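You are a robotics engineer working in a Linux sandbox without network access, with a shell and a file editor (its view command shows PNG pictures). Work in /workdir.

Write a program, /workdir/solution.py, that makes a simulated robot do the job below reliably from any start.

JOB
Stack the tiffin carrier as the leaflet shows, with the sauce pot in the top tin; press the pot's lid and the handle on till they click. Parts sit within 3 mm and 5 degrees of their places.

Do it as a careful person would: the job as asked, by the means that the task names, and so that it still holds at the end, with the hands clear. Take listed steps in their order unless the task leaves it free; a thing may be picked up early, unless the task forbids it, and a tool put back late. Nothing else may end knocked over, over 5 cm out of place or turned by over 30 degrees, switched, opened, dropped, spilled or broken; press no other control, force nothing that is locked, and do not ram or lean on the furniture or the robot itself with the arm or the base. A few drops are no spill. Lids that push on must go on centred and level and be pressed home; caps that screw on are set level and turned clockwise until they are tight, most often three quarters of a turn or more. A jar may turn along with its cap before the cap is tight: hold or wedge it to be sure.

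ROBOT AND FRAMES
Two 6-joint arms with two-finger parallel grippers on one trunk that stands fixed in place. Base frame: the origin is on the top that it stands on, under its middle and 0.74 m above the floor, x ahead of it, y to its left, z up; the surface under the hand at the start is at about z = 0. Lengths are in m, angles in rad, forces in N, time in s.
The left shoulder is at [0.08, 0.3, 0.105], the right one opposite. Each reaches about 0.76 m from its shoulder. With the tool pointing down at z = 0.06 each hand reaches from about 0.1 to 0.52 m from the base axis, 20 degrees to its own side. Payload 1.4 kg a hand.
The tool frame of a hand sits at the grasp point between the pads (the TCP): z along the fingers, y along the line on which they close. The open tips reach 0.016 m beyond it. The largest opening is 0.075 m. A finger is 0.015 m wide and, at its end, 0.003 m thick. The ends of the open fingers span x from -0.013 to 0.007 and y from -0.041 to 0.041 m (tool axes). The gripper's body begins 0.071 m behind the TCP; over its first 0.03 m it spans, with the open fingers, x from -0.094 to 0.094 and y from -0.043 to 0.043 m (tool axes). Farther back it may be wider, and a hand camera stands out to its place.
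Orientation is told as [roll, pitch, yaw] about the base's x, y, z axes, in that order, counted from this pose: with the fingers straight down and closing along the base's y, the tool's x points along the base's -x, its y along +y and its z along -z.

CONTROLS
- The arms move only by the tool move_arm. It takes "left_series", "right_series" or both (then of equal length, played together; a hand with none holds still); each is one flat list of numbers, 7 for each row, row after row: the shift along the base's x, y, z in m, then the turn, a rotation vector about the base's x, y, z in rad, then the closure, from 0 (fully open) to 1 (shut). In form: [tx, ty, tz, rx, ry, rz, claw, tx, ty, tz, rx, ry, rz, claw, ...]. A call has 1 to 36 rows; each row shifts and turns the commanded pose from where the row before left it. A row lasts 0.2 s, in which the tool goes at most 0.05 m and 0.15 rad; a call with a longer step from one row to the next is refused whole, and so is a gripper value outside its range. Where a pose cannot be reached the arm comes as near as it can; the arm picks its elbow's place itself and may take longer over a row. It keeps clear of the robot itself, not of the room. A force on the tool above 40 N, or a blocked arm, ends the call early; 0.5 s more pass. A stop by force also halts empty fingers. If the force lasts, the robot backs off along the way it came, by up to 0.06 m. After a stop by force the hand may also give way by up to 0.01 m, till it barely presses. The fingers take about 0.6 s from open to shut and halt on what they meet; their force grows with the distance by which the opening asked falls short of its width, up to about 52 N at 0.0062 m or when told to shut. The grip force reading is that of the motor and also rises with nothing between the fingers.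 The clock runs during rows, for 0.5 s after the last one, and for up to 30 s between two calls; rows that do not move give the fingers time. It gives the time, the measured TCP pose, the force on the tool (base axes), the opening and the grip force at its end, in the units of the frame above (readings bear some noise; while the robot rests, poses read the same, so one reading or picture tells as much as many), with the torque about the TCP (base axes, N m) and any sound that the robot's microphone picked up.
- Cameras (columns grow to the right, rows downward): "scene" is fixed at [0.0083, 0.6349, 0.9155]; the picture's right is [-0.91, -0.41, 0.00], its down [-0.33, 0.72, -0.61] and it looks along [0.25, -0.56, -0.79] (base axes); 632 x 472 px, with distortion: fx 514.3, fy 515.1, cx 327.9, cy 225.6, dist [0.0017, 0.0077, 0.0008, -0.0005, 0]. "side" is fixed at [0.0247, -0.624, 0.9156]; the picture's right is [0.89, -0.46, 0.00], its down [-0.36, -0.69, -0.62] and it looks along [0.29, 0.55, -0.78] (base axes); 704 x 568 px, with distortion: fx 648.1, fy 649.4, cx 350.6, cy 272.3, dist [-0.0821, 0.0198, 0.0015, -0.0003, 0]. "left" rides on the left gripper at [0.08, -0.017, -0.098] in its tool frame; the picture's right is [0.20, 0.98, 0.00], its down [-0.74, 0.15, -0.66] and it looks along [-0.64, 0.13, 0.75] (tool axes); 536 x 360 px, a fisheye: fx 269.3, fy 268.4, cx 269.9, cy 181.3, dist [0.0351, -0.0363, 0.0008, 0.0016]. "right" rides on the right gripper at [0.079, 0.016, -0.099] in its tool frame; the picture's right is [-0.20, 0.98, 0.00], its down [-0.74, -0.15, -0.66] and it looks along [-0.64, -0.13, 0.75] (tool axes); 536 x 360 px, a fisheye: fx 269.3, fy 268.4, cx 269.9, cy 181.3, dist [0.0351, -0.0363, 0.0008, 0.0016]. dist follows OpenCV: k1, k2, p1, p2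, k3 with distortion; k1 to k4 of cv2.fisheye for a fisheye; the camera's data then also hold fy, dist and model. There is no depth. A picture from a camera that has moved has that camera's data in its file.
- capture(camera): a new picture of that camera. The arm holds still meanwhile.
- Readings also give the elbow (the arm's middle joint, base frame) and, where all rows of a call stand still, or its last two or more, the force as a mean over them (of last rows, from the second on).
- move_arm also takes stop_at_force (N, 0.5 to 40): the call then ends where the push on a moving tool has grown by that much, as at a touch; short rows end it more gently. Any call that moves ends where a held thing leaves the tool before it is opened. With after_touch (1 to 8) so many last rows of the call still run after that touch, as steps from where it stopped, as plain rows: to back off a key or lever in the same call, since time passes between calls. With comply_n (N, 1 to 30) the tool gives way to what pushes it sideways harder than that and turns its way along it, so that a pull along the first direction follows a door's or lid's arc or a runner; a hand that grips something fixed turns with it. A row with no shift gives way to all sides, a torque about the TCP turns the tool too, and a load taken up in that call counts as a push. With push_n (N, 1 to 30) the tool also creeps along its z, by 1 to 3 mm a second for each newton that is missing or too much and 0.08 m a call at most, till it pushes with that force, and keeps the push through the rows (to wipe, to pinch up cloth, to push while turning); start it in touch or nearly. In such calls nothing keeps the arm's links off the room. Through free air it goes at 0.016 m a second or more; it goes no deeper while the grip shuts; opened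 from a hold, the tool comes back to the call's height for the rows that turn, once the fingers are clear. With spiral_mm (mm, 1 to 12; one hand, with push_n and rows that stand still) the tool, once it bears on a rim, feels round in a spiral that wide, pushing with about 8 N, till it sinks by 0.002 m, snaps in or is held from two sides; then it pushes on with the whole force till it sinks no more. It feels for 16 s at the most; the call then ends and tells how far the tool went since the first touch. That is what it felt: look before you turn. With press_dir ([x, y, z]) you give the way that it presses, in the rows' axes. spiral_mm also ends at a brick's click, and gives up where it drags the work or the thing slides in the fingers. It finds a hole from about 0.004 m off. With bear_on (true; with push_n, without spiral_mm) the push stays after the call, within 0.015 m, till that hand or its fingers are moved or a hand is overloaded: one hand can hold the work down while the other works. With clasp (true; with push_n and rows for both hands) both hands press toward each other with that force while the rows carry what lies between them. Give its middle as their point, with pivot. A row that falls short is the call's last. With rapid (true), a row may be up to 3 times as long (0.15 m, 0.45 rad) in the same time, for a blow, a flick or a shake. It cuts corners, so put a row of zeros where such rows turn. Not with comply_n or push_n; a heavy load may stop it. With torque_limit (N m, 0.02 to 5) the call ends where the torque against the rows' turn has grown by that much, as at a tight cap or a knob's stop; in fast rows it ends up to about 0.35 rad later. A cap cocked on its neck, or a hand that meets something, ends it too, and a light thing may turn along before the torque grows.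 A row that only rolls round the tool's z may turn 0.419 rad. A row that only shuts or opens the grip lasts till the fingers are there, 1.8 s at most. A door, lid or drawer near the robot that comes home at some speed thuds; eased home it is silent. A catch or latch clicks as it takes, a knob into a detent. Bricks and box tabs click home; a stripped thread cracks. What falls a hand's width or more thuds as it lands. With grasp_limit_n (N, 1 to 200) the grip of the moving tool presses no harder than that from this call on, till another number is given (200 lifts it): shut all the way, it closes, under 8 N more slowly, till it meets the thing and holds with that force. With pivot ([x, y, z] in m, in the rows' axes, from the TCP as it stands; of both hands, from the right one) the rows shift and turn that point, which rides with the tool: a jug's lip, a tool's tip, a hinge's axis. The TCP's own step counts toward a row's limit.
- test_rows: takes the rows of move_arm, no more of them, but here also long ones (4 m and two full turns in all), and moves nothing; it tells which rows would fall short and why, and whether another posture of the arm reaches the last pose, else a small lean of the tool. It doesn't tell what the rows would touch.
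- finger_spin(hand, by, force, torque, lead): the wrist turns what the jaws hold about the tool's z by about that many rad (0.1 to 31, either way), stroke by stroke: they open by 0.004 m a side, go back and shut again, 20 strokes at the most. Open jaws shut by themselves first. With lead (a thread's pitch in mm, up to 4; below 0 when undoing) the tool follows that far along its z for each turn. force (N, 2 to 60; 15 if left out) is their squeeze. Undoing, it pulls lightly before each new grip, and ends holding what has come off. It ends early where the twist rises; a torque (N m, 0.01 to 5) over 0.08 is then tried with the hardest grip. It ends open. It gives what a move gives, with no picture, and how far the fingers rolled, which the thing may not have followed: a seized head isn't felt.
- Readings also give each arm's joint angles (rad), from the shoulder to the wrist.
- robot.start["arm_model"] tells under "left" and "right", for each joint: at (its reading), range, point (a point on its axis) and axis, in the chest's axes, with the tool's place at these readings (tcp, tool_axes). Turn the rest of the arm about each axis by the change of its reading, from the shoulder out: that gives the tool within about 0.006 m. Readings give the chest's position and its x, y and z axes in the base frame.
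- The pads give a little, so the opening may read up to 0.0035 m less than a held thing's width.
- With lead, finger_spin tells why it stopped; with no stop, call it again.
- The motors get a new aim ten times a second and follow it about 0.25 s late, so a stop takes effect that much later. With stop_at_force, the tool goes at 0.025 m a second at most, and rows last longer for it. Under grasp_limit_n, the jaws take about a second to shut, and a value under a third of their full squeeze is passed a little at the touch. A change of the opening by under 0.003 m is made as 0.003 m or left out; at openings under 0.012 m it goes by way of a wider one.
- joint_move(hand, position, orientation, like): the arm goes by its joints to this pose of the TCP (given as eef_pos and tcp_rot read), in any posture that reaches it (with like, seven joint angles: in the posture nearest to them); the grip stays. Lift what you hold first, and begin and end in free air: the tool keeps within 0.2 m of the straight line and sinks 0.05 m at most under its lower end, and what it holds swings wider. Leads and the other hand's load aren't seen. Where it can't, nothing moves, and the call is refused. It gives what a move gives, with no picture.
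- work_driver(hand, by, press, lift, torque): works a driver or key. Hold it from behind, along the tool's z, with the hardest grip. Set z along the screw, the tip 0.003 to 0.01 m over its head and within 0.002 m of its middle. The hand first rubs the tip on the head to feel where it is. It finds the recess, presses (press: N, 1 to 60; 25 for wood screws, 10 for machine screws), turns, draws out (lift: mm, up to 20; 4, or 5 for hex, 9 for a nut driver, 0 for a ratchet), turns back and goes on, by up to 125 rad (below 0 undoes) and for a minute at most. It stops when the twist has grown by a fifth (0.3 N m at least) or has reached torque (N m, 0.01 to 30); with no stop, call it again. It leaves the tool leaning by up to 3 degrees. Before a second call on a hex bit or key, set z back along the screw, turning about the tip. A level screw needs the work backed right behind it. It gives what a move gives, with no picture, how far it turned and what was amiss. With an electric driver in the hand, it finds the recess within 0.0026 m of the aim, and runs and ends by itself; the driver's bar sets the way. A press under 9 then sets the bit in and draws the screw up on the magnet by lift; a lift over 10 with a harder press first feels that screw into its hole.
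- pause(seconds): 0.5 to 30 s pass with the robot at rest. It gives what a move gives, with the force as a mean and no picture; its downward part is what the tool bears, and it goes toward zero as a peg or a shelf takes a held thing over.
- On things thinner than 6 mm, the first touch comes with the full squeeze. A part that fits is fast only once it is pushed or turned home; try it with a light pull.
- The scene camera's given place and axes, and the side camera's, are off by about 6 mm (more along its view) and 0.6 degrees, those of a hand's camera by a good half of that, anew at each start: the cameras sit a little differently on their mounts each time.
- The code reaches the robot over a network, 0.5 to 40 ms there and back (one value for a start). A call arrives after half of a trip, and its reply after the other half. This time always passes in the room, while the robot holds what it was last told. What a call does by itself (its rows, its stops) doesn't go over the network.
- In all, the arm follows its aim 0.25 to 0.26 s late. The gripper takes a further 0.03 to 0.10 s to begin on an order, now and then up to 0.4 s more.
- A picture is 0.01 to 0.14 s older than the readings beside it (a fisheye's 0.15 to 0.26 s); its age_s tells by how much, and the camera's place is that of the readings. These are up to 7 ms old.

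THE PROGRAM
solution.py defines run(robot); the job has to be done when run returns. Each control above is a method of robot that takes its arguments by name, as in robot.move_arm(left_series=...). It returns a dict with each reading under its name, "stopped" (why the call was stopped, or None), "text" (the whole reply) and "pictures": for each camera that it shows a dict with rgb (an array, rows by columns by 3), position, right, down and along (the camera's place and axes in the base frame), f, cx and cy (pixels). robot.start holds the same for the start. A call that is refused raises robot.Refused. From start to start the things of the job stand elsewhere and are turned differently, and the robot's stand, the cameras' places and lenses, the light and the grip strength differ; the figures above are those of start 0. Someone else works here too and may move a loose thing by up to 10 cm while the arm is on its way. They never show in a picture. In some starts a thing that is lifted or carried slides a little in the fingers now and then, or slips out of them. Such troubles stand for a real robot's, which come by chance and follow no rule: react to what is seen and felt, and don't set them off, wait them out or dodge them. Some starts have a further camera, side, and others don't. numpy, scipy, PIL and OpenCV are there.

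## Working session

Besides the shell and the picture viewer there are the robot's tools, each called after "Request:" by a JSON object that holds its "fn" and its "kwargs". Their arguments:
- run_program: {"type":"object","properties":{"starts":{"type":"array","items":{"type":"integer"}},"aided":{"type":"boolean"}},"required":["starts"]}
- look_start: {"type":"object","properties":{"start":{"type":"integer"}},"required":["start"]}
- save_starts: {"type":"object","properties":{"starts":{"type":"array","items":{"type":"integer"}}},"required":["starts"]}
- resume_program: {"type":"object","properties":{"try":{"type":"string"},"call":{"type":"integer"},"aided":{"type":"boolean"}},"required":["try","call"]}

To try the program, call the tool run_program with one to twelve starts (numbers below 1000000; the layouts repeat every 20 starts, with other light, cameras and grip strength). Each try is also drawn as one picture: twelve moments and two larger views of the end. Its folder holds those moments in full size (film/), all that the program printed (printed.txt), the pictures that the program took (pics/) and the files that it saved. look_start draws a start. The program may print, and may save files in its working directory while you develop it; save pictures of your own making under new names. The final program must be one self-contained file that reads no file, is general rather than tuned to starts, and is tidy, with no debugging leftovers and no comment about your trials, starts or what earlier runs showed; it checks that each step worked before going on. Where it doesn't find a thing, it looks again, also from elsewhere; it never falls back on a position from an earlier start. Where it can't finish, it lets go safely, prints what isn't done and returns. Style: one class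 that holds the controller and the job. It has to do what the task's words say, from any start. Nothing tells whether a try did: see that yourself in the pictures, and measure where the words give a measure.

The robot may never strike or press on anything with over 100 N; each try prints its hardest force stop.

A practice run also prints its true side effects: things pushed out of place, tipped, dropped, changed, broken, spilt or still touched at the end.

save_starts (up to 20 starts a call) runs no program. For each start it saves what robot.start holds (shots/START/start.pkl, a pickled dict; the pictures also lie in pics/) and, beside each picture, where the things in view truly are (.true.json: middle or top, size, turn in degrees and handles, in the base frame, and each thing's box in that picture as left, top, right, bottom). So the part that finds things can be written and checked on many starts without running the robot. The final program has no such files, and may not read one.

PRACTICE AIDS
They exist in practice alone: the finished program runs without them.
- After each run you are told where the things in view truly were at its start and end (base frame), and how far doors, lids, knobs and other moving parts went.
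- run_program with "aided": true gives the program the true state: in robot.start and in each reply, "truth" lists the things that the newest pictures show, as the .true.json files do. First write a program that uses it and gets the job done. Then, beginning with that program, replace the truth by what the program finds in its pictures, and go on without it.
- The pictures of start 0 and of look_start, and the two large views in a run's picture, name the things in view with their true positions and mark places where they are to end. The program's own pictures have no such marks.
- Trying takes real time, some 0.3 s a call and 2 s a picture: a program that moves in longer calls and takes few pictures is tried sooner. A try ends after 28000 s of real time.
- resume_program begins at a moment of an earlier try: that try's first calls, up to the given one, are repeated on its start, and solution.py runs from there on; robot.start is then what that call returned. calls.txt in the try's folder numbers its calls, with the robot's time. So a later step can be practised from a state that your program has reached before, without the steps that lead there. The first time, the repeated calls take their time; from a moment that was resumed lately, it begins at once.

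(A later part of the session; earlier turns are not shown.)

```bash
cd /workdir && cat src/b_see.py src/c_find.py
```

```text
class TiffinJob:
    """The controller of both arms and the job that it does."""

    def __init__(self, robot):
        self.robot = robot
        self.reading = robot.start
        self.lenses = dict(robot.start['pictures'])
        self.random = np.random.default_rng(0)
        self.posture = {hand: joints_for(hand, self.read_tool(hand)) for hand in SIDE}
        self.mount = {hand: inv(self.read_tool(hand)) @ camera_pose(self.lenses[hand]) for hand in SIDE}
        self.opening = dict.fromkeys(SIDE, OPEN)
        self.at_rest = True
        self.holder = {}
        self.hints = {name: [] for name in SHAPES}
        self.misses = dict.fromkeys(SHAPES, 0)
        self.done = []
        self.clicked = set()
        self.setbacks = 0
        self.balance = {}
        self.value, self.index, self.cov = {}, {}, np.zeros((0, 0))
        for camera in self.lenses:
            if camera in SIDE:
                self.believe((camera, 'root'), np.zeros(6), spread(10, 7, 0.8, 0.3))
                self.believe((camera, 'joints'), np.zeros(6), np.diag(np.square([.7, 1, 1.5, 3, 2, 3])) * DEG ** 2)
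                self.believe((camera, 'mount'), np.zeros(6), spread(3.5, 3.5, 0.4, 0.4))
                self.believe((camera, 'play'), np.zeros(6), self.play(camera))
            else:
                self.believe((camera, 'mount'), np.zeros(6), spread(6, 10, 0.7, 0.7))
        for camera, picture in self.lenses.items():
            self.balance[camera] = self.grey_of(picture)

    # ------------------------------------------------------------ what is believed

    def believe(self, key, value, cov):
        """Sets six numbers of the filter afresh: a part's pose, or errors of an arm or camera."""
        if key not in self.index:
            self.index[key] = len(self.cov) + np.arange(6)
            self.cov = np.pad(self.cov, (0, 6))
        at = self.index[key]
        self.value[key] = value
        self.cov[at, :] = self.cov[:, at] = 0
        self.doubt(key, cov)

    def doubt(self, key, cov):
        self.cov[np.ix_(self.index[key], self.index[key])] += cov

    def play(self, hand):
        return spread(1.3, 1.3, 0.4, 0.4) if hand in self.holder.values() else spread(0.6, 0.6, 0.15, 0.15)

    def age_play(self, hand, travel):
        """The play that was measured in an arm's joints holds only near where it was measured."""
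        key, kept = (hand, 'play'), 0.95 * np.exp(-travel / 0.15)
        self.value[key] = self.value[key] * kept
        self.cov[self.index[key], :] *= kept
        self.cov[:, self.index[key]] *= kept
        self.doubt(key, (1 - kept ** 2) * self.play(hand))

    def read_tool(self, hand):
        T = shift(self.reading[hand + '_eef_pos'])
        T[:3, :3] = Rotation.from_euler('xyz', self.reading[hand + '_tcp_rot']).as_matrix()
        return T @ FINGERS_DOWN

    def gap(self, hand):
        return self.reading[hand + '_finger_gap']

    def root_error(self, hand):
        return shift(arm_root(hand)) @ pose(self.value[hand, 'root']) @ shift(-arm_root(hand))

    def tool(self, hand, q=None):
        """Where the tool truly is at joint readings q (the present ones if left out)."""
        q = self.posture[hand] if q is None else q
        arm = tool_at(hand, q + self.value[hand, 'joints'])
        return self.root_error(hand) @ arm @ pose(self.value[hand, 'play'])

    def joints_to(self, hand, T):
        """The joint readings at which the tool truly is at T."""
        arm = inv(self.root_error(hand)) @ T @ inv(pose(self.value[hand, 'play']))
        return joints_for(hand, arm) - self.value[hand, 'joints']

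    def camera_on_tool(self, hand):
        return pose(self.value[hand, 'mount']) @ self.mount[hand]

    def camera(self, camera):
        if camera in SIDE:
            return self.tool(camera) @ self.camera_on_tool(camera)
        return camera_pose(self.lenses[camera]) @ pose(self.value[camera, 'mount'])

    def part(self, name):
        if name in self.holder:
            return self.tool(self.holder[name]) @ self.value[name]
        return self.value['frame'] @ self.value[name] if name in self.done else self.value[name]

    def known(self):
        return [name for name in SHAPES if name in self.value]

    def nudge(self, key, by):
        self.value[key] = self.value[key] @ pose(by) if key in SHAPES else self.value[key] + by

    def linearise(self, camera, name):
        """A part's pose in a camera's axes (the base's for None), and its slope in the filter."""
        def relative():
            return inv(self.camera(camera)) @ self.part(name) if camera else self.part(name)
        T = relative()
        slope = np.zeros((6, len(self.cov)))
        for key in list(self.value):
            if key in (name, name in self.done and 'frame') or key[0] in (camera, self.holder.get(name)):
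                kept = self.value[key]
                for column, by in zip(self.index[key], np.eye(6) * 1e-5):
                    self.nudge(key, by)
                    slope[:, column] = step_of(inv(T) @ relative()) / 1e-5
                    self.value[key] = kept
        return T, slope

    def surprise(self, camera, name, seen, weight):
        """How badly a measured pose, with its weight matrix, agrees with what is believed."""
        T, slope = self.linearise(camera, name)
        miss = weight @ step_of(inv(T) @ seen)
        return miss @ np.linalg.solve(weight @ slope @ self.cov @ slope.T @ weight.T + np.eye(len(weight)), miss)

    def fuse(self, camera, name, seen, weight):
        """Takes in a measured pose of a part with its weight matrix."""
        before, change = dict(self.value), np.zeros(len(self.cov))
        for _ in range(2):
            T, slope = self.linearise(camera, name)
            slope = weight @ slope
            scatter = slope @ self.cov @ slope.T + np.eye(len(weight))
            gain = np.linalg.solve(scatter, slope @ self.cov).T
            change = gain @ (weight @ step_of(inv(T) @ seen) + slope @ change)
            self.value = dict(before)
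            for key in before:
                self.nudge(key, change[self.index[key]])
        self.cov = self.cov - gain @ scatter @ gain.T
        self.cov = (self.cov + self.cov.T) / 2

    # ------------------------------------------------------------ pictures

    def grey_of(self, picture):
        """The colour of the grey work top in a picture."""
        spots = np.array([[x, y, 0] for x in np.arange(0.15, 0.55, 0.01) for y in np.arange(-0.5, 0.5, 0.01)])
        uv = pixels(picture, placed(inv(camera_pose(picture)), spots))
        uv = uv[in_picture(picture, uv)].astype(int)
        rgb = picture['rgb'][uv[:, 1], uv[:, 0]] + 5.0
        rgb = rgb[rgb.mean(1) > 0.7 * np.median(rgb.mean(1))]
        return np.median(rgb / rgb.mean(1, keepdims=True), 0)

    def prepare(self, camera, picture):
        """Adds brightness and colour channels and their slopes to a picture."""
        rgb = cv2.GaussianBlur((picture['rgb'] / self.balance[camera]).astype(np.float32), (0, 0), 0.6)
        opponent = np.array([[1 / 3, .707, .408], [1 / 3, -.707, .408], [1 / 3, 0, -.816]], np.float32)
        channels = rgb @ opponent
        channels /= max(np.percentile(channels[..., 0], 60), 20)
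        smooth = cv2.GaussianBlur(channels, (0, 0), 0.6)
        return dict(picture, camera=camera, channels=channels, maps={},
                    chroma=cv2.GaussianBlur(np.log(rgb + 10) @ opponent[:, 1:], (0, 0), 1.0),
                    slopes=[cv2.Sobel(smooth, -1, dx, 1 - dx, ksize=1) / 2 for dx in (1, 0)])

    def snap(self, camera):
        self.settle()
        return self.prepare(camera, self.robot.capture(camera=camera)['pictures'][camera])

    @staticmethod
    def response(change, cue):
        """How much a change of the channels, going outward, looks like an edge of this kind."""
        if cue == 'any':
            return np.sqrt(np.square(change).sum(-1))
        dark, _, paint = cue.rpartition(' on ')
        if paint == 'dark':
            return change[..., 0]
        hue = PAINTS[paint][0] * DEG
        gain = change[..., 1] * float(np.cos(hue)) + change[..., 2] * float(np.sin(hue))
        if dark:
            return change[..., 0] + np.maximum(gain, 0)
        return -gain * (2.0 if paint in ('cream', 'pink', 'wood') else 1.3)

    def edge_map(self, view, cue, blur):
        """Edge strength, up to 255, for each of 16 outward directions, blurred by so many pixels."""
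        if (cue, blur) not in view['maps']:
            if blur:
                maps = [cv2.GaussianBlur(m, (0, 0), blur) for m in self.edge_map(view, cue, 0)]
            else:
                dx, dy = view['slopes']
                ways = [self.response(dx * float(c) + dy * float(s), cue) for c, s, _ in circle(16)]
                maps = [np.maximum(ways[i] - 1.5 * np.maximum(ways[i - 4], ways[i - 12]), 0) for i in range(16)]
                maps = [(255 * m / (m + 0.025)).astype(np.uint8) for m in maps]
            view['maps'][cue, blur] = np.array(maps)
        return view['maps'][cue, blur]

    @staticmethod
    def painted(view, paint, uv, faded=1.0):
        inside = in_picture(view, uv, 1)
        u, v = np.moveaxis(np.where(inside[..., None], uv + 0.5, 0).astype(int), -1, 0)
        if paint == 'dark':
            return inside & (view['channels'][v, u, 0] < 0.75)
        hue, width, least, most = PAINTS[paint]
        a, b = np.moveaxis(view['chroma'][v, u], -1, 0)
        off = (np.arctan2(b, a) / DEG - hue + 180) % 360 - 180
        return inside & (np.abs(off) <= width) & (np.hypot(a, b) >= faded * least) & (np.hypot(a, b) < most)

    def hidden_by(self, name, T, eye, points, grow):
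        eye, points = placed(inv(T), eye[None])[0], placed(inv(T), points)
        hidden = np.any([hides(planes, eye, points, grow) for planes in SHAPES[name]['solids']], 0)
        if 'hollow' in SHAPES[name] and eye[2] > SHAPES[name]['hollow'][1] * MM:
            radius, top, _ = np.array(SHAPES[name]['hollow']) * MM
            through = eye + (points - eye) * ((top - eye[2]) / (points[:, 2] - eye[2] - 1e-9))[:, None]
            hidden &= np.maximum(np.hypot(*through.T[:2]), np.hypot(*points.T[:2]) - 0.5 * MM) > radius
        return hidden

    def hidden_by_arm(self, hand, eye, points, own):
        back = inv(self.tool(hand))
        near, far = placed(back, eye[None])[0], placed(back, points)
        hidden = np.any([hides(planes, near, far, 1.5 * MM) for planes in hand_solids(round(self.gap(hand), 3))], 0)
        balls = self.arm_balls(hand, self.posture[hand])
        balls = balls[-sum(map(len, LINK_BALLS)) - (0 if own else 5):]
        ray = points - eye
        t = ((balls[:, :3] - eye) @ ray.T / np.square(ray).sum(1)).clip(0, 1)
        miss = np.linalg.norm(eye + t[..., None] * ray - balls[:, None, :3], axis=2)
        return hidden | (miss < 0.85 * balls[:, 3:]).any(0)

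    def in_sight(self, camera, spots, but=None):
        """Which spots a camera sees, with no arm or known part before them."""
        T = self.camera(camera)
        seen = in_picture(self.lenses[camera], pixels(self.lenses[camera], placed(inv(T), spots)))
        for name in self.known():
            if name != but:
                seen &= ~self.hidden_by(name, self.part(name), T[:3, 3], spots, 0.7 * MM)
        for hand in SIDE:
            seen &= ~self.hidden_by_arm(hand, T[:3, 3], spots, hand == camera)
        return seen

    def visible(self, view, name, T, points):
        """Which points of a part, at pose T in the camera's axes, face the camera, and which are in sight."""
        facing = ~self.hidden_by(name, T, np.zeros(3), placed(T, points), -0.8 * MM)
        return facing, facing & self.in_sight(view['camera'], placed(self.camera(view['camera']) @ T, points), name)

    def samples(self, view, name, T, which='edges'):
        """The visible edge samples of a part: pixels, outward normals, and how the pixels move with it."""
        points, tangents, outward, cues, pitch = outline(SHAPES[name][which], inv(T)[:3, 3])
        uv = pixels(view, placed(T @ pose(np.vstack([np.zeros(6), np.eye(6) * 1e-5])), points))
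        motion = np.moveaxis(uv[1:] - uv[0], 0, -1) / 1e-5
        along, out = [(motion[..., :3] @ way[..., None])[..., 0] for way in (tangents, outward)]
        normals = unit(along[:, ::-1] * [1, -1])
        normals *= np.where((normals * out).sum(1) < 0, -1, 1)[:, None]
        weights = np.minimum(np.linalg.norm(along, axis=1) * pitch / 3, 1.5)
        facing, keep = self.visible(view, name, T, points)
        return dict(uv=uv[0][keep], motion=motion[keep], normals=normals[keep], cues=cues[keep],
                    slope=(normals[:, None] @ motion)[keep, 0], weights=weights[keep],
                    share=weights[keep].sum() / min(weights.sum(), 1.4 * weights[facing].sum() + 1))

    def edge_score(self, view, seen, steps, blur):
        """The mean edge strength under the samples, for each of many small moves of their part."""
        rows, columns = view['rgb'].shape[:2]
        way = np.round(np.arctan2(*seen['normals'].T[::-1]) * 8 / np.pi).astype(int) % 16
        total, thin = np.zeros(len(steps)), 1 + len(way) // 150
        for cue in sorted(set(seen['cues'])):
            k = np.flatnonzero(seen['cues'] == cue)[::thin]
            u, v = [(steps @ seen['motion'][k, i].T + seen['uv'][k, i] + 0.5).astype(int).clip(0, size - 1)
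                    for i, size in enumerate((columns, rows))]
            total += self.edge_map(view, cue, blur)[way[k], v, u] @ seen['weights'][k]
        return total * thin / 255 / (seen['weights'].sum() + 3)

    def align(self, view, name, T, cov, which='edges', tries=1):
        """Searches round pose T, as far as cov allows, and yields good matches of the outline."""
        seen, prior = self.samples(view, name, T, which), inv(cov)
        if len(seen['uv']) < 12:
            return

        def draw(seen, about, cov, count, blur):
            steps = self.random.normal(size=(count, 6)) @ np.linalg.cholesky(cov).T
            steps[0] = 0
            odds = 0.004 * (((steps + about) @ prior) * (steps + about)).sum(1) / (1 + blur)
            return steps[np.argsort(odds - self.edge_score(view, seen, steps, blur))]

        reach = reach_of(seen, cov)
        blur = 3 if reach > 8 else 2 if reach > 2.5 else 1
        starts = draw(seen, np.zeros(6), 1.4 * cov, int(np.clip(1500 * reach, 1000, 9000)), blur)[:400]
        for _ in range(tries):
            best = T @ pose(starts[0])
            for size, sharper in ((2.5, 2), (1.6, 1), (1.0, 1), (0.5, 0))[2 * (blur == 1):]:
                local = self.samples(view, name, best, which) if size in (2.5, 1.0) else local
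                if len(local['uv']) < 12:
                    break
                tight = inv(prior + 6 * local['slope'].T @ local['slope'] / len(local['uv']) / size ** 2 / 2)
                step = draw(local, step_of(inv(T) @ best), tight, 900, sharper)[:3].mean(0)
                best, local = best @ pose(step), dict(local, uv=local['uv'] + local['motion'] @ step)
< truncated lines 287-335 >
...g.solve(information + prior, pull - prior @ step_of(inv(start) @ T))
            last, T = T, T @ pose(change)
        floor = np.sqrt(spread(0.2, 0.2, 0.2, 0.2))
        sizes, ways = np.linalg.eigh(floor @ information @ floor)
        sizes, ways = sizes[sizes > 1e-3], ways[:, sizes > 1e-3]
        free = ways @ (ways.T @ floor @ (pull - information @ change) / sizes)
        return dict(pose=T, measured=last @ pose(change + floor @ free),
                    weight=np.sqrt(sizes / (1 + sizes))[:, None] * ways.T @ inv(floor),
                    support=self.support(view, dict(seen, uv=seen['uv'] + seen['motion'] @ change)),
                    share=seen['share'], length=seen['weights'].sum())

    def best_fit(self, view, name, T, cov, which='edges', tries=1):
        """The best of several fits near pose T, or None."""
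        best = None
        for start in self.align(view, name, T, cov, which, tries):
            fit = self.refine(view, name, start, cov, which)
            if fit and (best is None or fit['support'] > best['support']):
                best = fit
                if fit['support'] > 0.88:
                    break
        return best

    def has_colours(self, view, name, T):
        """Whether the visible patches of a part have the colours that they should."""
        eye = inv(T)[:3, 3]
        for paint, patch in SHAPES[name].get('patches', {}).items():
            if name == 'handle':
                patch = patch + unit((eye - patch) * [0, 1, 1]) * 9 * MM
            else:
                patch = placed(spin('z', np.arctan2(eye[1], eye[0])), patch)
            if name == 'lid' and eye[2] < 0.6 * np.hypot(*eye[:2]):
                patch = placed(spin('z', np.arctan2(eye[1], eye[0])), wall_patch(24.4, 4, 10))
            patch = patch[self.visible(view, name, T, patch)[1]]
            from_above = paint in TINS + ('white',) and np.hypot(*eye[:2]) < patch[:, 0].max(initial=0) + 0.2 * eye[2]
            hits = self.painted(view, paint, pixels(view, placed(T, patch)), 0.7)
            if len(patch) > 1 and not from_above and hits.mean() < 0.4:
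                return False
        return True

    def convincing(self, view, name, fit, least, beyond_doubt=1.0):
        """Whether enough of a fit lies on edges; short of beyond_doubt, its colours count too."""
        return (fit is not None and fit['length'] > 12 and fit['support'] > least
                and (fit['support'] > beyond_doubt or self.has_colours(view, name, fit['pose'])))

    def proven(self, view, name, fit):
        """Whether a fit is good enough to stand without anything known before."""
        if not self.convincing(view, name, fit, PROOF[name]) or fit['share'] < 0.6:
            return False
        if 'marks' in SHAPES[name] and self.support(view, self.samples(view, name, fit['pose'], 'marks')) < 0.4:
            return False
        return name == 'leaflet' or np.linalg.norm(fit['pose'][:3, 3]) < 0.46

    def track(self, view, name, slack):
        """Measures a part near where it is believed to be; slack is how far it may have moved.
        Gives the fit, False if the part is not there, or None if the picture cannot tell."""
        camera = view['camera']
        T, slope = self.linearise(camera, name)
        seen = self.samples(view, name, T)
        if seen['share'] < 0.25 or seen['weights'].sum() < 14 or np.linalg.norm(T[:3, 3]) > 0.52:
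            return None
        near = 2 * slope @ self.cov @ slope.T + spread(0.7, 0.7, 0.7, 0.7)
        unsure = name not in self.holder and reach_of(seen, near) > 7
        fits = []
        for cov in (near, near + slack):
            fit = self.best_fit(view, name, T, cov, tries=3)
            plain = PROOF[name] - (0.16 if name in self.holder else 0.06)
            if self.proven(view, name, fit) if unsure else self.convincing(view, name, fit, PROOF[name] - 0.16, plain):
                fits.append(fit)
                if fit['support'] > PROOF[name] and name not in self.holder:
                    break
        if not fits:
            return False if seen['share'] > 0.45 and not unsure else None
        fit = fits[-1] if fits[-1]['support'] > fits[0]['support'] + 0.02 else fits[0]
        measure = camera, name, fit['measured'], fit['weight']
        fit['surprise'] = self.surprise(*measure)
        if fit['surprise'] > 25:
            if fit['support'] < PROOF[name] - 0.08 or unsure or (fit['share'] < 0.4 and name not in self.holder):
                return None
            self.doubt((camera, 'play'), self.play(camera))
            self.doubt(name, slack)
            if self.surprise(*measure) > 20:
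                self.doubt(name, 10 * slack)
        self.fuse(*measure)
        return fit

    # ------------------------------------------------------------ finding things

    def resting_poses(self, name):
        """The ways a part can lie on the top, about the spot where its colour or disc is."""
        if name == 'handle':
            lying = shift([0, -48 * MM, 13 * MM]) @ spin('x', -95 * DEG)
            return [(np.eye(4), np.pi), (lying, 2 * np.pi)]
        if name == 'pot' == self.next_part() and self.setbacks:
            return [(np.eye(4), 0), (shift([0, 13 * MM, 23 * MM]) @ spin('x', 98 * DEG), 2 * np.pi),
                    (shift(UP * 27 * MM) @ spin('x', np.pi), 0)]
        return [(np.eye(4), SHAPES[name].get('turn', 0))]

    def ring_score(self, view, middles, radii, cue):
        """For each middle, the mean edge strength along level circles round it."""
        back, score = inv(self.camera(view['camera'])).astype(np.float32), np.zeros(len(middles))
        for out, radius in zip(circle(24), itertools.cycle(radii)):
            uv, ahead = [pixels(view, placed(back, (middles + radius * MM * out + way).astype(np.float32)))
                         for way in (0, MM * np.cross(UP, out))]
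            way = np.round(np.arctan2(*(ahead - uv).T[::-1]) * 8 / np.pi).astype(int) + 4
            inside = in_picture(view, uv)
            u, v = np.where(inside[:, None], uv + 0.5, 0).astype(int).T
            score += inside * self.edge_map(view, cue, 2)[way % 16, v, u]
        return score / 24 / 255

    def likely_spots(self, view, name, rest, count):
        """Places on the top where the picture hints at the part, the best first."""
        pitch, camera = 4 * MM, self.camera(view['camera'])
        xs, ys = np.arange(0.08, 0.68, pitch), np.arange(-0.58, 0.66, pitch)
        grid = np.stack(np.meshgrid(xs, ys, [BOARD], indexing='ij'), -1)[:, :, 0]
        if name == 'frame':
            score = in_picture(view, pixels(view, placed(inv(camera), grid))) * 1.0
        elif toppled(name, rest):
            uv = pixels(view, placed(inv(camera), grid + 18 * MM * UP)).astype(np.float32)
            light = cv2.remap(view['channels'][..., 0], uv, None, cv2.INTER_LINEAR, borderMode=cv2.BORDER_REPLICATE)
            board = in_picture(view, uv) & (np.abs(grid[..., 0] - self.part('frame')[0, 3] + 0.03) < 0.1)
            light = (light / np.median(np.append(light[board], 1)) - 1.1).clip(0, 0.3) * self.painted(view, 'white', uv)
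            score = 5 * np.subtract(*[cv2.GaussianBlur(light, (0, 0), size * MM / pitch) for size in (14, 24)])
        else:
            paint, patch = next(iter(SHAPES[name]['patches'].items()))
            middle = placed(rest, patch).mean(0)
            spots = grid + unit((camera[:3, 3] - grid) * [1, 1, 0]) * middle[0] + middle[2] * UP
            hits = self.painted(view, paint, pixels(view, placed(inv(camera), spots)))
            score = cv2.GaussianBlur(hits.astype(np.float32), (0, 0), {'pot': 8, 'lid': 12, 'handle': 12}.get(name, 20) * MM / pitch)
            score[score < 0.1] = 0
        for other in self.known():
            if other not in (name, 'leaflet', 'frame') and other not in self.holder:
                keep_off = 0.05 if other in TINS + ('cover',) else 0.02
                score[np.linalg.norm((grid - self.part(other)[:3, 3])[..., :2], axis=2) < keep_off] = 0
        if view['camera'] in SIDE:
            score[np.linalg.norm(grid - camera[:3, 3], axis=2) > 0.7] = 0
        if 'leaflet' in self.value:
            score[score > 0] *= ~self.hidden_by('leaflet', self.part('leaflet'), camera[:3, 3], grid[score > 0] + 0.02 * UP, 0)
        middles, least = grid[score > 0], 0.1
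        if name == 'frame':
            score[score > 0] = (self.ring_score(view, middles + 3 * MM * UP, [56], 'any')
                                - 1.5 * self.ring_score(view, middles + 3 * MM * UP, [38, 18, 30], 'any'))
            least = 0.03
        elif name in TINS + ('cover',):
            ring = (6, 55, 'cream') if name == 'cover' else (43, 55.4, 'dark on ' + name)
            score[score > 0] = score[score > 0] ** 0.3 * self.ring_score(view, middles + ring[0] * MM * UP, ring[1:2], ring[2])
            least = 0.04
        found = []
        while len(found) < count and score.max() > least:
            found.append(grid[np.unravel_index(score.argmax(), score.shape)])
            score[np.linalg.norm(grid - found[-1], axis=2) < 0.03] = 0
        return found

    def camera_doubt(self, camera, name, T):
        """How unsure the camera's own pose leaves a part that is truly at T."""
        kept = dict(self.value), self.cov.copy(), dict(self.index)
        self.believe(name, T, np.zeros((6, 6)))
        slope = self.linearise(camera, name)[1]
        cov = slope @ self.cov @ slope.T
        self.value, self.cov, self.index = kept
        return cov

    def best_turn(self, view, name, T, which, span, blur, about=np.eye(4)):
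        """Turns a part about the z axis of another frame in it till its edges match best."""
        options = T @ about @ spin('z', np.arange(0, span, 6 * DEG)) @ inv(about)
        scores = []
        for option in options:
            seen = self.samples(view, name, option, which)
            scores.append(self.edge_score(view, seen, np.zeros((1, 6)), blur)[0] * seen['share'] ** 0.2)
        return options[np.argmax(scores)]

    def fit_at(self, view, name, spot, rest, span):
        """Fits a part that the picture shows at a spot of the top, turned any way."""
        back = inv(self.camera(view['camera']))
        T = back @ shift(spot)
        tilt = {'pot': 11, 'lid': 9, 'frame': 0.3, 'handle': 3}.get(name, 4)
        wide = self.camera_doubt(view['camera'], name, shift(spot)) + spread(60, 3, tilt, 5 if name == 'handle' else 1)
        across = np.linalg.svd(inv(T)[None, :3, 3])[2][1:] @ np.eye(3, 6)
        wide = inv(inv(wide) + across.T @ across / ((7 if name in TINS else 5) * MM) ** 2)
        near, unturned = spread(1.5, 1.5, 2, 4), spread(0, 0, 0, 30)
        if name == 'handle':
            T = self.best_turn(view, name, T @ rest, 'edges', span, 3, inv(rest))
            turn = np.kron(np.eye(2), (inv(T) @ back)[:3, :3])
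            return self.best_fit(view, name, T, turn @ wide @ turn.T + spread(2, 2, 2, 2), tries=4)
        if toppled(name, rest):
            starts = T @ spin('z', np.arange(0.1, span + 0.2, 20 * DEG)) @ rest
            fits = [self.best_fit(view, name, start, spread(8, 8, 6, 1), tries=2) for start in starts]
            return max((fit for fit in fits if fit and fit['support'] > 0.78), key=lambda fit: fit['support'], default=None)
        if 'body' not in SHAPES[name]:
            return self.best_fit(view, name, T, wide, tries=8)
        fit = self.best_fit(view, name, T, wide, 'body', 4)
        if not self.convincing(view, name, fit, 0.55):
            return None
        if name == 'frame':
            T = self.best_turn(view, name, back @ shift((inv(back) @ fit['pose'])[:3, 3]), 'marks', span, 3)
            turn = np.kron(np.eye(2), (inv(T) @ back)[:3, :3])
            near = turn @ inv(inv(wide + unturned) + fit['weight'].T @ fit['weight'] / 16) @ turn.T
            near[5, :] = near[:, 5] = 0
            return self.best_fit(view, name, T, near + spread(1, 1, 1, 4), tries=4)
        return self.best_fit(view, name, self.best_turn(view, name, fit['pose'], 'marks', span, 1), near)

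    def fits_on_stack(self, view, name):
        """Fits of a part that may have come to rest in or over its place."""
        place = inv(self.camera(view['camera'])) @ self.place_of(name)[0]
        heights = range(0, STEPS[name]['entry'], 16) if self.setbacks else []
        return [self.best_fit(view, name, place @ shift(UP * height * MM), spread(3 if name in TINS else 9, 7, 5, 2), tries=2)
                for height in heights]

    def detect(self, view, name):
        """Looks for a part anywhere on the top; where the picture only hints at it, that is noted."""
        eye, fits = self.camera(view['camera'])[:3, 3], []
        for rest, span in self.resting_poses(name):
            spots = self.likely_spots(view, name, rest, 3)
            self.hints[name] += spots[:2]
            for spot in spots:
                if np.linalg.norm(spot - eye) < 0.5:
                    fits.append(self.fit_at(view, name, spot, rest, span))
                    if self.proven(view, name, fits[-1]):
                        break
        if name == self.next_part() and 'frame' in self.value:
            fits += self.fits_on_stack(view, name)
        fits = [fit for fit in fits if self.proven(view, name, fit)]
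        if not fits:
            return None
        fit = max(fits, key=lambda f: f['support'])
        self.adopt(view, name, fit)
        return fit

    def adopt(self, view, name, fit):
        """Starts the belief about a part from one fit."""
        T = self.camera(view['camera']) @ fit['pose']
        self.believe(name, T, spread(40, 40, 15, 15))
        if tilt_of(T) < 30 * DEG and T[2, 3] < 0.035:
            level = shift(T[:3, 3] * [1, 1, 0] + UP * (5 * MM if name == 'leaflet' else BOARD)) @ spin('z', yaw_of(T))
            height, tilt = {'frame': (0.3, 0.1), 'leaflet': (2, 0.5)}.get(name, (4, 10))
            self.fuse(None, name, level, np.diag([0, 0, 1 / (height * MM), 1 / (tilt * DEG), 1 / (tilt * DEG), 0])[2:5])
        self.fuse(view['camera'], name, fit['measured'], fit['weight'] * (0.1 if name == 'leaflet' else 1))
        self.hints[name], self.misses[name] = [], 0

    def detect_leaflet(self, view):
        """Looks for the leaflet's stand, which the arms have to keep off, behind the frame."""
        back, frame = inv(self.camera(view['camera'])), self.part('frame')[:3, 3]
        fits = []
        for dx, dy in itertools.product((0.11, 0.16), (-0.08, 0, 0.08)):
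            T = shift([frame[0] + dx, frame[1] + dy, 5 * MM])
            wide = self.camera_doubt(view['camera'], 'leaflet', T) + spread(22, 2, 0.5, 4)
            fit = self.best_fit(view, 'leaflet', back @ T, wide, tries=2)
            if self.proven(view, 'leaflet', fit):
                fits.append(fit)
        if fits:
            self.adopt(view, 'leaflet', max(fits, key=lambda f: f['support']))
            self.hints = {name: [] for name in SHAPES}
        return bool(fits)
```

```bash
cd /workdir && cat src/d_plan.py src/e_move.py
```

```text
    # ------------------------------------------------------------ planning

    @contextlib.contextmanager
    def imagine(self, postures):
        """Lets the arms stand in other postures for a while, in thought only."""
        real = self.posture
        self.posture = {**real, **postures}
        try:
            yield
        finally:
            self.posture = real

    def held(self, hand):
        return next((name for name, holder in self.holder.items() if holder == hand), None)

    def arm_balls(self, hand, q, gap=None):
        """Balls (x, y, z, radius) that cover an arm, the gripper's first."""
        gap = self.gap(hand) if gap is None else gap
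        links = self.root_error(hand) @ np.array(arm_links(hand, q + self.value[hand, 'joints']))
        groups = zip(links[[3, 0, 1, 2]], [hand_balls(hand, gap)] + LINK_BALLS)
        return np.concatenate([np.concatenate([placed(T, b[:, :3]), np.broadcast_to(
            b[:, 3:], T.shape[:-2] + (len(b), 1))], -1) for T, b in groups], -2)

    def loaded_balls(self, hand, q):
        """Balls that cover an arm and what it holds."""
        balls, name = self.arm_balls(hand, q), self.held(hand)
        if name is None:
            return balls
        skin = placed(self.tool(hand, q) @ self.value[name], SHAPES[name]['skin'])
        return np.concatenate([balls, np.concatenate([skin, 0 * skin[..., :1]], -1)], -2)

    def part_distance(self, name, points):
        """How far points are from a part, as far as that is under a hand's width."""
        shape, local = SHAPES[name], placed(inv(self.part(name)), points)
        distance = np.full(points.shape[:-1], 0.2)
        near = np.abs(local).max(-1) < {'leaflet': 1, 'frame': 0.32}.get(name, 0.18)
        local = local[near]
        outside = np.min([depth_outside(planes, local) for planes in shape.get('bulk', shape['solids'])], 0)
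        if 'hollow' in shape:
            radius, _, floor = np.array(shape['hollow']) * MM
            outside = np.maximum(outside, np.minimum(radius - np.hypot(*local.T[:2]), local[:, 2] - floor))
        distance[near] = outside
        return distance

    def clearance(self, hand, balls, ignore=(), floor=BOARD, crowd=()):
        """For each posture's balls, the least distance to the parts, the room and the robot."""
        points, radii = balls[..., :3], balls[..., 3]
        height = points[..., 2] - floor
        if ignore:
            height[:, BLADE_BALLS] = 1
        rooms = np.min([height] + [depth_outside(planes, points) + 0.02 * (radii > 0.044) for planes in FIXTURES], 0)
        rooms[:, HAND_BALLS:HAND_BALLS + 2] = 1
        rooms = [rooms] + [self.part_distance(name, points) for name in self.known()
                           if name not in ignore and name not in self.holder]
        if 'frame' in self.value:
            rooms.append(np.maximum(0.56 - np.abs(points[..., 1] - self.part('frame')[1, 3]), points[..., 2] - 0.08))
        if 'frame' not in self.value or 'leaflet' not in self.value:
            front = self.part('frame')[0, 3] + 0.12 if 'frame' in self.value else 0
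            rooms.append(np.maximum(depth_outside(TALL_THINGS, points), front - points[..., 0]))
        room = np.delete(np.min(rooms, 0) - radii, HAND_BALLS, 1).min(-1)
        others = np.vstack([self.loaded_balls(OTHER[hand], self.posture[OTHER[hand]]), *crowd]
                           + [[*arm_root(OTHER[hand])[:2], 0.04, 0.06]])
        room = np.minimum(room, self.ball_gaps(balls, others) - 0.008)
        own_base = np.broadcast_to([*arm_root(hand)[:2], 0.04, 0.06], (len(balls), 1, 4))
        own = np.concatenate([balls[:, HAND_BALLS:HAND_BALLS + 8], own_base], 1)
        front = np.delete(balls, np.arange(HAND_BALLS, HAND_BALLS + sum(map(len, LINK_BALLS))), 1)
        return np.minimum(room, self.ball_gaps(front, own))

    def ball_gaps(self, first, second):
        """For each set of balls in first, its least distance to the second balls."""
        if len(first) > 40:
            second = np.broadcast_to(second, (len(first),) + second.shape[-2:])
            return np.concatenate([self.ball_gaps(first[i:i + 40], second[i:i + 40]) for i in range(0, len(first), 40)])
        first, second = first.astype(np.float32), np.swapaxes(second, -1, -2).astype(np.float32)
        a, b = first[..., :3], second[..., :3, :]
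        squares = np.square(a).sum(-1, keepdims=True) + np.square(b).sum(-2, keepdims=True) - 2 * a @ b
        return (np.sqrt(np.abs(squares)) - first[..., 3:] - second[..., 3:, :]).min((-1, -2))

    def leg(self, hand, start, end, level):
        """Postures from start to end: by the joints, or with the tool on a straight line."""
        t = np.linspace(0, 1, 2 + int(travel_of(end - start) / 0.012))[:, None]
        if not level:
            return start + t * (end - start)
        first = self.tool(hand, start)
        return self.joints_to(hand, moved(first, t * gap_between(first, self.tool(hand, end))))

    def route(self, hand, goal, level):
        """A clear way to a posture, as a list of legs; a level one keeps the load upright."""
        ends = np.array([self.posture[hand], goal])
        end_room = self.clearance(hand, self.loaded_balls(hand, ends), floor=0.05) - 2 * MM
        end_tools, least_room = self.tool(hand, ends), min(0.11, *joint_room(ends)) - 0.02

        def advance(start, end):
            """How far an arm gets on the way between two postures, and whether that is all of it."""
            q = self.leg(hand, start, end, level)
            away = np.linalg.norm(self.tool(hand, q)[:, None, :3, 3] - end_tools[:, :3, 3], axis=2)
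            needed = np.minimum((end_room + 8 * margin * away).min(1), margin)
            clear = (joint_room(q) > least_room) & (np.abs(np.diff(q, axis=0, prepend=q[:1])).max(1) < 0.25)
            clear &= self.clearance(hand, self.loaded_balls(hand, q), floor=0.05) > needed
            return (end, True) if clear.all() else (q[max(clear.argmin() - 2, 0)], False)

        def via(scatter):
            t, noise = self.random.uniform(-0.3, 1.3, 1).clip(0, 1), self.random.normal(size=6) * scatter
            if not level:
                return ends[0] + t * (ends[1] - ends[0]) + noise * [0.4, 0.4, 0.4, 0.5, 0.5, 0.6]
            step = t * gap_between(*end_tools[::-1]) * [1, 1, 1, 0, 0, 1] + noise * [0.1, 0.1, 0.06, 0, 0, 0.6]
            return self.joints_to(hand, moved(end_tools[1], step))

        for margin in (0.025, 0.014, 0.005):
            way = self.connect(ends, advance, via)
            if way:
                return [self.leg(hand, start, end, level) for start, end in zip(way, way[1:])]
        raise Trouble(f'the {hand} arm finds no clear way')

    @staticmethod
    def connect(ends, advance, via):
        """Grows a tree of clear moves from either end till they meet; gives the corners of the way."""
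        trees = [[[ends[0]]], [[ends[1]]]]
        for turn in range(240):
            target = via(0.4 + turn / 160) if turn else ends[1]
            if turn and joint_room(target) < 0.1:
                continue
            for tree in trees[::(-1) ** turn]:
                branch = min(tree, key=lambda corners: travel_of(corners[-1] - target))
                target, met = advance(branch[-1], target)
                tree.append(branch + [target])
            if met:
                corners = trees[0][-1] + trees[1][-1][-2::-1]
                way = corners[:1]
                while len(corners) > 1:
                    skip = next((i for i in range(len(corners) - 1, 1, -1) if advance(corners[0], corners[i])[1]), 1)
                    corners = corners[skip:]
                    way.append(corners[0])
                return way
        return None

    def vantages(self, hand, spot, sight, distances, elevations, crowd=()):
        """Postures from which a hand's camera sees a spot, the best first. The function sight
        tells, for an arm that is imagined there, how good the view is."""
        draw, count = self.random.uniform, 30000
        camera = (shift(spot) @ spin('z', draw(0, 2 * np.pi, count))
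                  @ spin('y', (90 + draw(*elevations, count)) * DEG) @ shift(-UP * draw(*distances, (count, 1)))
                  @ spin('z', draw(0, 2 * np.pi, count)) @ spin('y', draw(-25, 25, count) * DEG)
                  @ spin('x', -draw(8, 22, count) * DEG))
        q = self.joints_to(hand, camera @ inv(self.camera_on_tool(hand)))
        q = q[joint_room(q) > 0.12][:1500 if len(crowd) else 500]
        if len(q):
            q = q[self.clearance(hand, self.loaded_balls(hand, q), floor=0.05, crowd=crowd) > 0.03]
        effort = travel_of(q - self.posture[hand]) + 0.5 * travel_of(q - PARK)
        scored = []
        for i in np.argsort(effort)[:60]:
            with self.imagine({hand: q[i]}):
                scored.append((sight() - 0.15 * effort[i], i))
        return [q[i] for _, i in sorted(scored, reverse=True)]

    def share_seen(self, camera, name):
        view = dict(self.lenses[camera], camera=camera)
        return self.samples(view, name, inv(self.camera(camera)) @ self.part(name))['share']

    def place_of(self, name):
        """Where a part belongs, turned in each of the ways that fit."""
        step = STEPS[name]
        below = self.part(step['on'])
        level = shift(placed(below, UP[None] * step['height'] * MM)[0]) @ spin('z', yaw_of(self.part('frame')))
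        return level @ like_turns(name)

    def way_in(self, name, place):
        """A part's poses before the rods, over its place, and on down into it."""
        across = self.part('frame')[:3, 1]
        hover = STEPS[name]['hover'] * MM * UP
        offsets = [hover + 4 * MM * UP - 0.06 * across * np.sign(across[0])] + [hover * t for t in np.linspace(1, 0, 5)]
        return np.array([shift(offset) @ place for offset in offsets])

    def backed_off(self, name, tool, by):
        """Tool poses from which open fingers can go straight to a grasp, or leave it."""
        return tool @ shift(-UP * by) if name == 'handle' else shift(UP * by) @ tool

    def ease(self, hand, name, tools, finger_room):
        """How easily an arm goes through rows of tool poses: 1 is with room to spare, under 0 not at all."""
        q = self.joints_to(hand, tools)
        ease = np.minimum(joint_room(q).min(0) / 0.15, 1.0)
        able = ease > 0
        if able.any():
            with self.imagine({OTHER[hand]: PARK}):
                balls = self.arm_balls(hand, q[:, able].reshape(-1, 6), (STEPS[name]['width'] + finger_room) * MM)
                room = self.clearance(hand, balls, ignore=(name,)).reshape(len(q), -1).min(0)
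            ease[able] = np.minimum(ease[able], (room + 2 * MM) / 0.014)
        return ease - 0.03 * np.abs(q[-1, ..., 3:]).sum(-1)

    def ease_of_taking(self, hand, name, part, grasps):
        """For each like turn of a part that lies at this pose and each grasp, the ease and the tool's pose."""
        tools = part @ like_turns(name)[:, None] @ grasps
        ease = self.ease(hand, name, np.array([shift(UP * 0.05) @ tools, self.backed_off(name, tools, 0.045),
                                               self.backed_off(name, tools, 0.02), tools]), TAKING_ROOM)
        if name not in TINS:
            ease = np.minimum(ease, 2.5 - np.abs(tools[..., 2, 1]) / np.sin(15 * DEG))
            ease -= 0.5 * np.abs(tools[..., 2, 1])
        return ease, tools

    def ease_of_placing(self, hand, name, grasps):
        """For each like turn of a part's place and each grasp, the ease of setting it in."""
        tools = self.way_in(name, self.place_of(name))[:, :, None] @ grasps
        ease = self.ease(hand, name, np.concatenate([self.backed_off(name, tools[-1:], 0.022), tools]), LEAVING_ROOM)
        if 'click' in STEPS[name]:
            q = self.joints_to(hand, tools[-1])
            pressing = q + lead_for(hand, q, HARDEST_PRESS * np.eye(6)[2])
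            ease = np.minimum(ease, 0.4 + joint_room(pressing) / 0.2)
        return ease

    def choose_grasp(self, name, part):
        """The ease, the hand and the tool's pose on the part that suit both taking it from this
        pose and placing it; where nothing suits both, those that suit taking it."""
        options, fallen = [], toppled(name, part)
        grasps = TOPPLED_GRASPS if fallen else STEPS[name]['grasps']
        for hand in SIDE:
            taking, tools = self.ease_of_taking(hand, name, part, grasps)
            placing = -1 if fallen else self.ease_of_placing(hand, name, grasps).max(0)
            both = np.minimum(taking, placing)
            merit = both + 0.1 * (taking + placing) - 0.3 * grasps[:, 2, 2] * (name != 'handle')
            alone = taking.clip(None, 0.3) + 0.3 * tilt_of(grasps) if fallen else taking - tools[..., 2, 2]
            merit = np.where(both > 0, merit, alone - 10)
            merit += self.random.normal(size=merit.shape) * 0.03 * min(self.setbacks, 3)
            best = np.unravel_index(merit.argmax(), merit.shape)
            options.append((merit[best], taking[best], both[best], hand, inv(part) @ tools[best]))
        return max(options, key=lambda option: option[0])[1:]

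    # ------------------------------------------------------------ moving

    def note(self, reply):
        """Takes in the readings of a reply."""
        self.reading, self.at_rest = reply, True
        if any(sound in str(reply.get('heard')) for sound in ('click', 'snap')):
            self.clicked.add(self.next_part())
        for hand in SIDE:
            q = joints_for(hand, self.read_tool(hand))
            travel = travel_of(q - self.posture[hand])
            self.posture[hand] = q
            if travel > 0.3 * MM:
                self.age_play(hand, travel)
                self.at_rest = False

    def settle(self):
        for _ in range(8):
            if not self.at_rest:
                self.note(self.robot.pause(seconds=0.5))

    def send(self, hand, steps, **options):
        """Plays rows of shifts and turns; tells whether all of them ran."""
        rows = np.column_stack([steps, np.full(len(steps), 1 - self.opening[hand] / OPEN)])
        for first in range(0, len(rows), 36):
            self.note(self.robot.move_arm(**{hand + '_series': rows[first:first + 36].ravel().tolist()}, **options))
            if self.reading['stopped'] or 'out of reach' in self.reading['text']:
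                return False
        return True

    def follow(self, hand, legs, pace, **options):
        """Moves along legs of postures by so much a row, easing into and out of each."""
        steps = []
        for q in legs:
            along = np.concatenate([[0], np.cumsum(travel_of(np.diff(q, axis=0)) + 1e-9)])
            turn = np.linalg.norm(gap_between(*tool_at(hand, np.array([q[:-1], q[1:]])))[:, 3:], axis=1).sum()
            count = int(max(along[-1] / pace, turn / (4 * pace))) + 1
            speeds = np.array([0.5] + [1] * count + [0.5, 0.2]) if count > 1 else np.ones(1)
            marks = np.concatenate([[0], np.cumsum(speeds)]) * along[-1] / speeds.sum()
            tools = tool_at(hand, np.stack([np.interp(marks, along, joint) for joint in q.T], 1))
            for step in gap_between(tools[:-1], tools[1:]):
                pieces = int(max(np.linalg.norm(step[:3]) / 0.045, np.linalg.norm(step[3:]) / 0.14)) + 1
                steps += [step / pieces] * pieces
            steps.append(np.zeros(6))
        ran = self.send(hand, np.array(steps), **options)
        self.settle()
        return ran

    def travel(self, hand, goal):
        """Takes an arm to a posture through free air."""
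        for _ in range(4):
            if travel_of(goal - self.posture[hand]) < 0.02:
                return
            loaded = self.held(hand) is not None
            self.follow(hand, self.route(hand, goal, loaded), 0.016 if loaded else 0.025)
            self.check_hold(hand)
        raise Trouble(f'the {hand} arm does not get where it should')

    def glide(self, hand, target, pace=0.008, **options):
        """Moves the tool on a straight line to a true pose."""
        q = self.leg(hand, self.posture[hand], self.joints_to(hand, target), True)
        q[0] = self.posture[hand]
        return self.follow(hand, [q], pace, **options)

    def wrench(self, hand):
        force = self.reading.get(hand + '_mean force', self.reading[hand + '_force'])
        return np.concatenate([force, self.reading[hand + '_torque']])

    def creep(self, hand, target, within, firmness=8):
        """Glides to a pose and makes up for what the soft joints leave out. Gives False if
        something holds the tool back with more than firmness."""
        free = self.wrench(hand)
        for _ in range(5):
            miss = gap_between(self.tool(hand), target)
            if np.linalg.norm(miss[:3]) < within and np.linalg.norm(miss[3:]) < within / 0.07:
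                break
            self.glide(hand, target, stop_at_force=2 * firmness)
            self.check_hold(hand)
            force = self.wrench(hand)[:3]
            if min(np.linalg.norm(force - free[:3]), np.linalg.norm(force)) > firmness:
                self.relieve(hand, self.posture[hand], free)
                return False
        return True

    def relieve(self, hand, aim, free):
        """Takes back the joints' aims till the tool barely presses on what it has met."""
        for _ in range(4):
            felt = self.wrench(hand) - free
            if np.linalg.norm(felt[:3]) < 3.5:
                return
            last, aim = aim, aim - 0.8 * lead_for(hand, self.posture[hand], felt)
            self.follow(hand, [self.leg(hand, last, aim, False)], 0.012)

    def touch_down(self, hand, steps):
        """Lowers the tool little by little till what it holds stands on something."""
        free = self.wrench(hand)[2]
        for _ in range(steps):
            self.glide(hand, shift(-3 * MM * UP) @ self.tool(hand))
            if self.wrench(hand)[2] - free > 2.5:
                return

    def press(self, hand, name):
        """Pushes straight down through the middle of a part, harder step by step, till it clicks.
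        The joints' aims are led so that no force goes sideways."""
        aim, height = self.posture[hand], self.tool(hand)[2, 3]
        free, felt = self.wrench(hand), np.zeros(6)
        push = np.concatenate([UP, np.cross((self.part(name) - self.tool(hand))[:3, 3], UP)])
        for force in np.linspace(0, HARDEST_PRESS, 9)[1:]:
            if name in self.clicked or height - self.tool(hand)[2, 3] > 0.02:
                break
            last, aim = aim, aim + lead_for(hand, self.posture[hand], force * push - felt)
            if not self.follow(hand, [self.leg(hand, last, aim, False)], 0.006):
                break
            felt = force * push + (self.wrench(hand) - free - force * push) * (0.7 if force > 8 else 0)
        self.relieve(hand, aim, free)

    def set_fingers(self, hand, opening, **options):
        self.opening[hand] = opening
        self.send(hand, np.zeros((3, 6)), **options)
        self.settle()

    def park(self, hand):
        if not self.held(hand):
            self.travel(hand, PARK)
```

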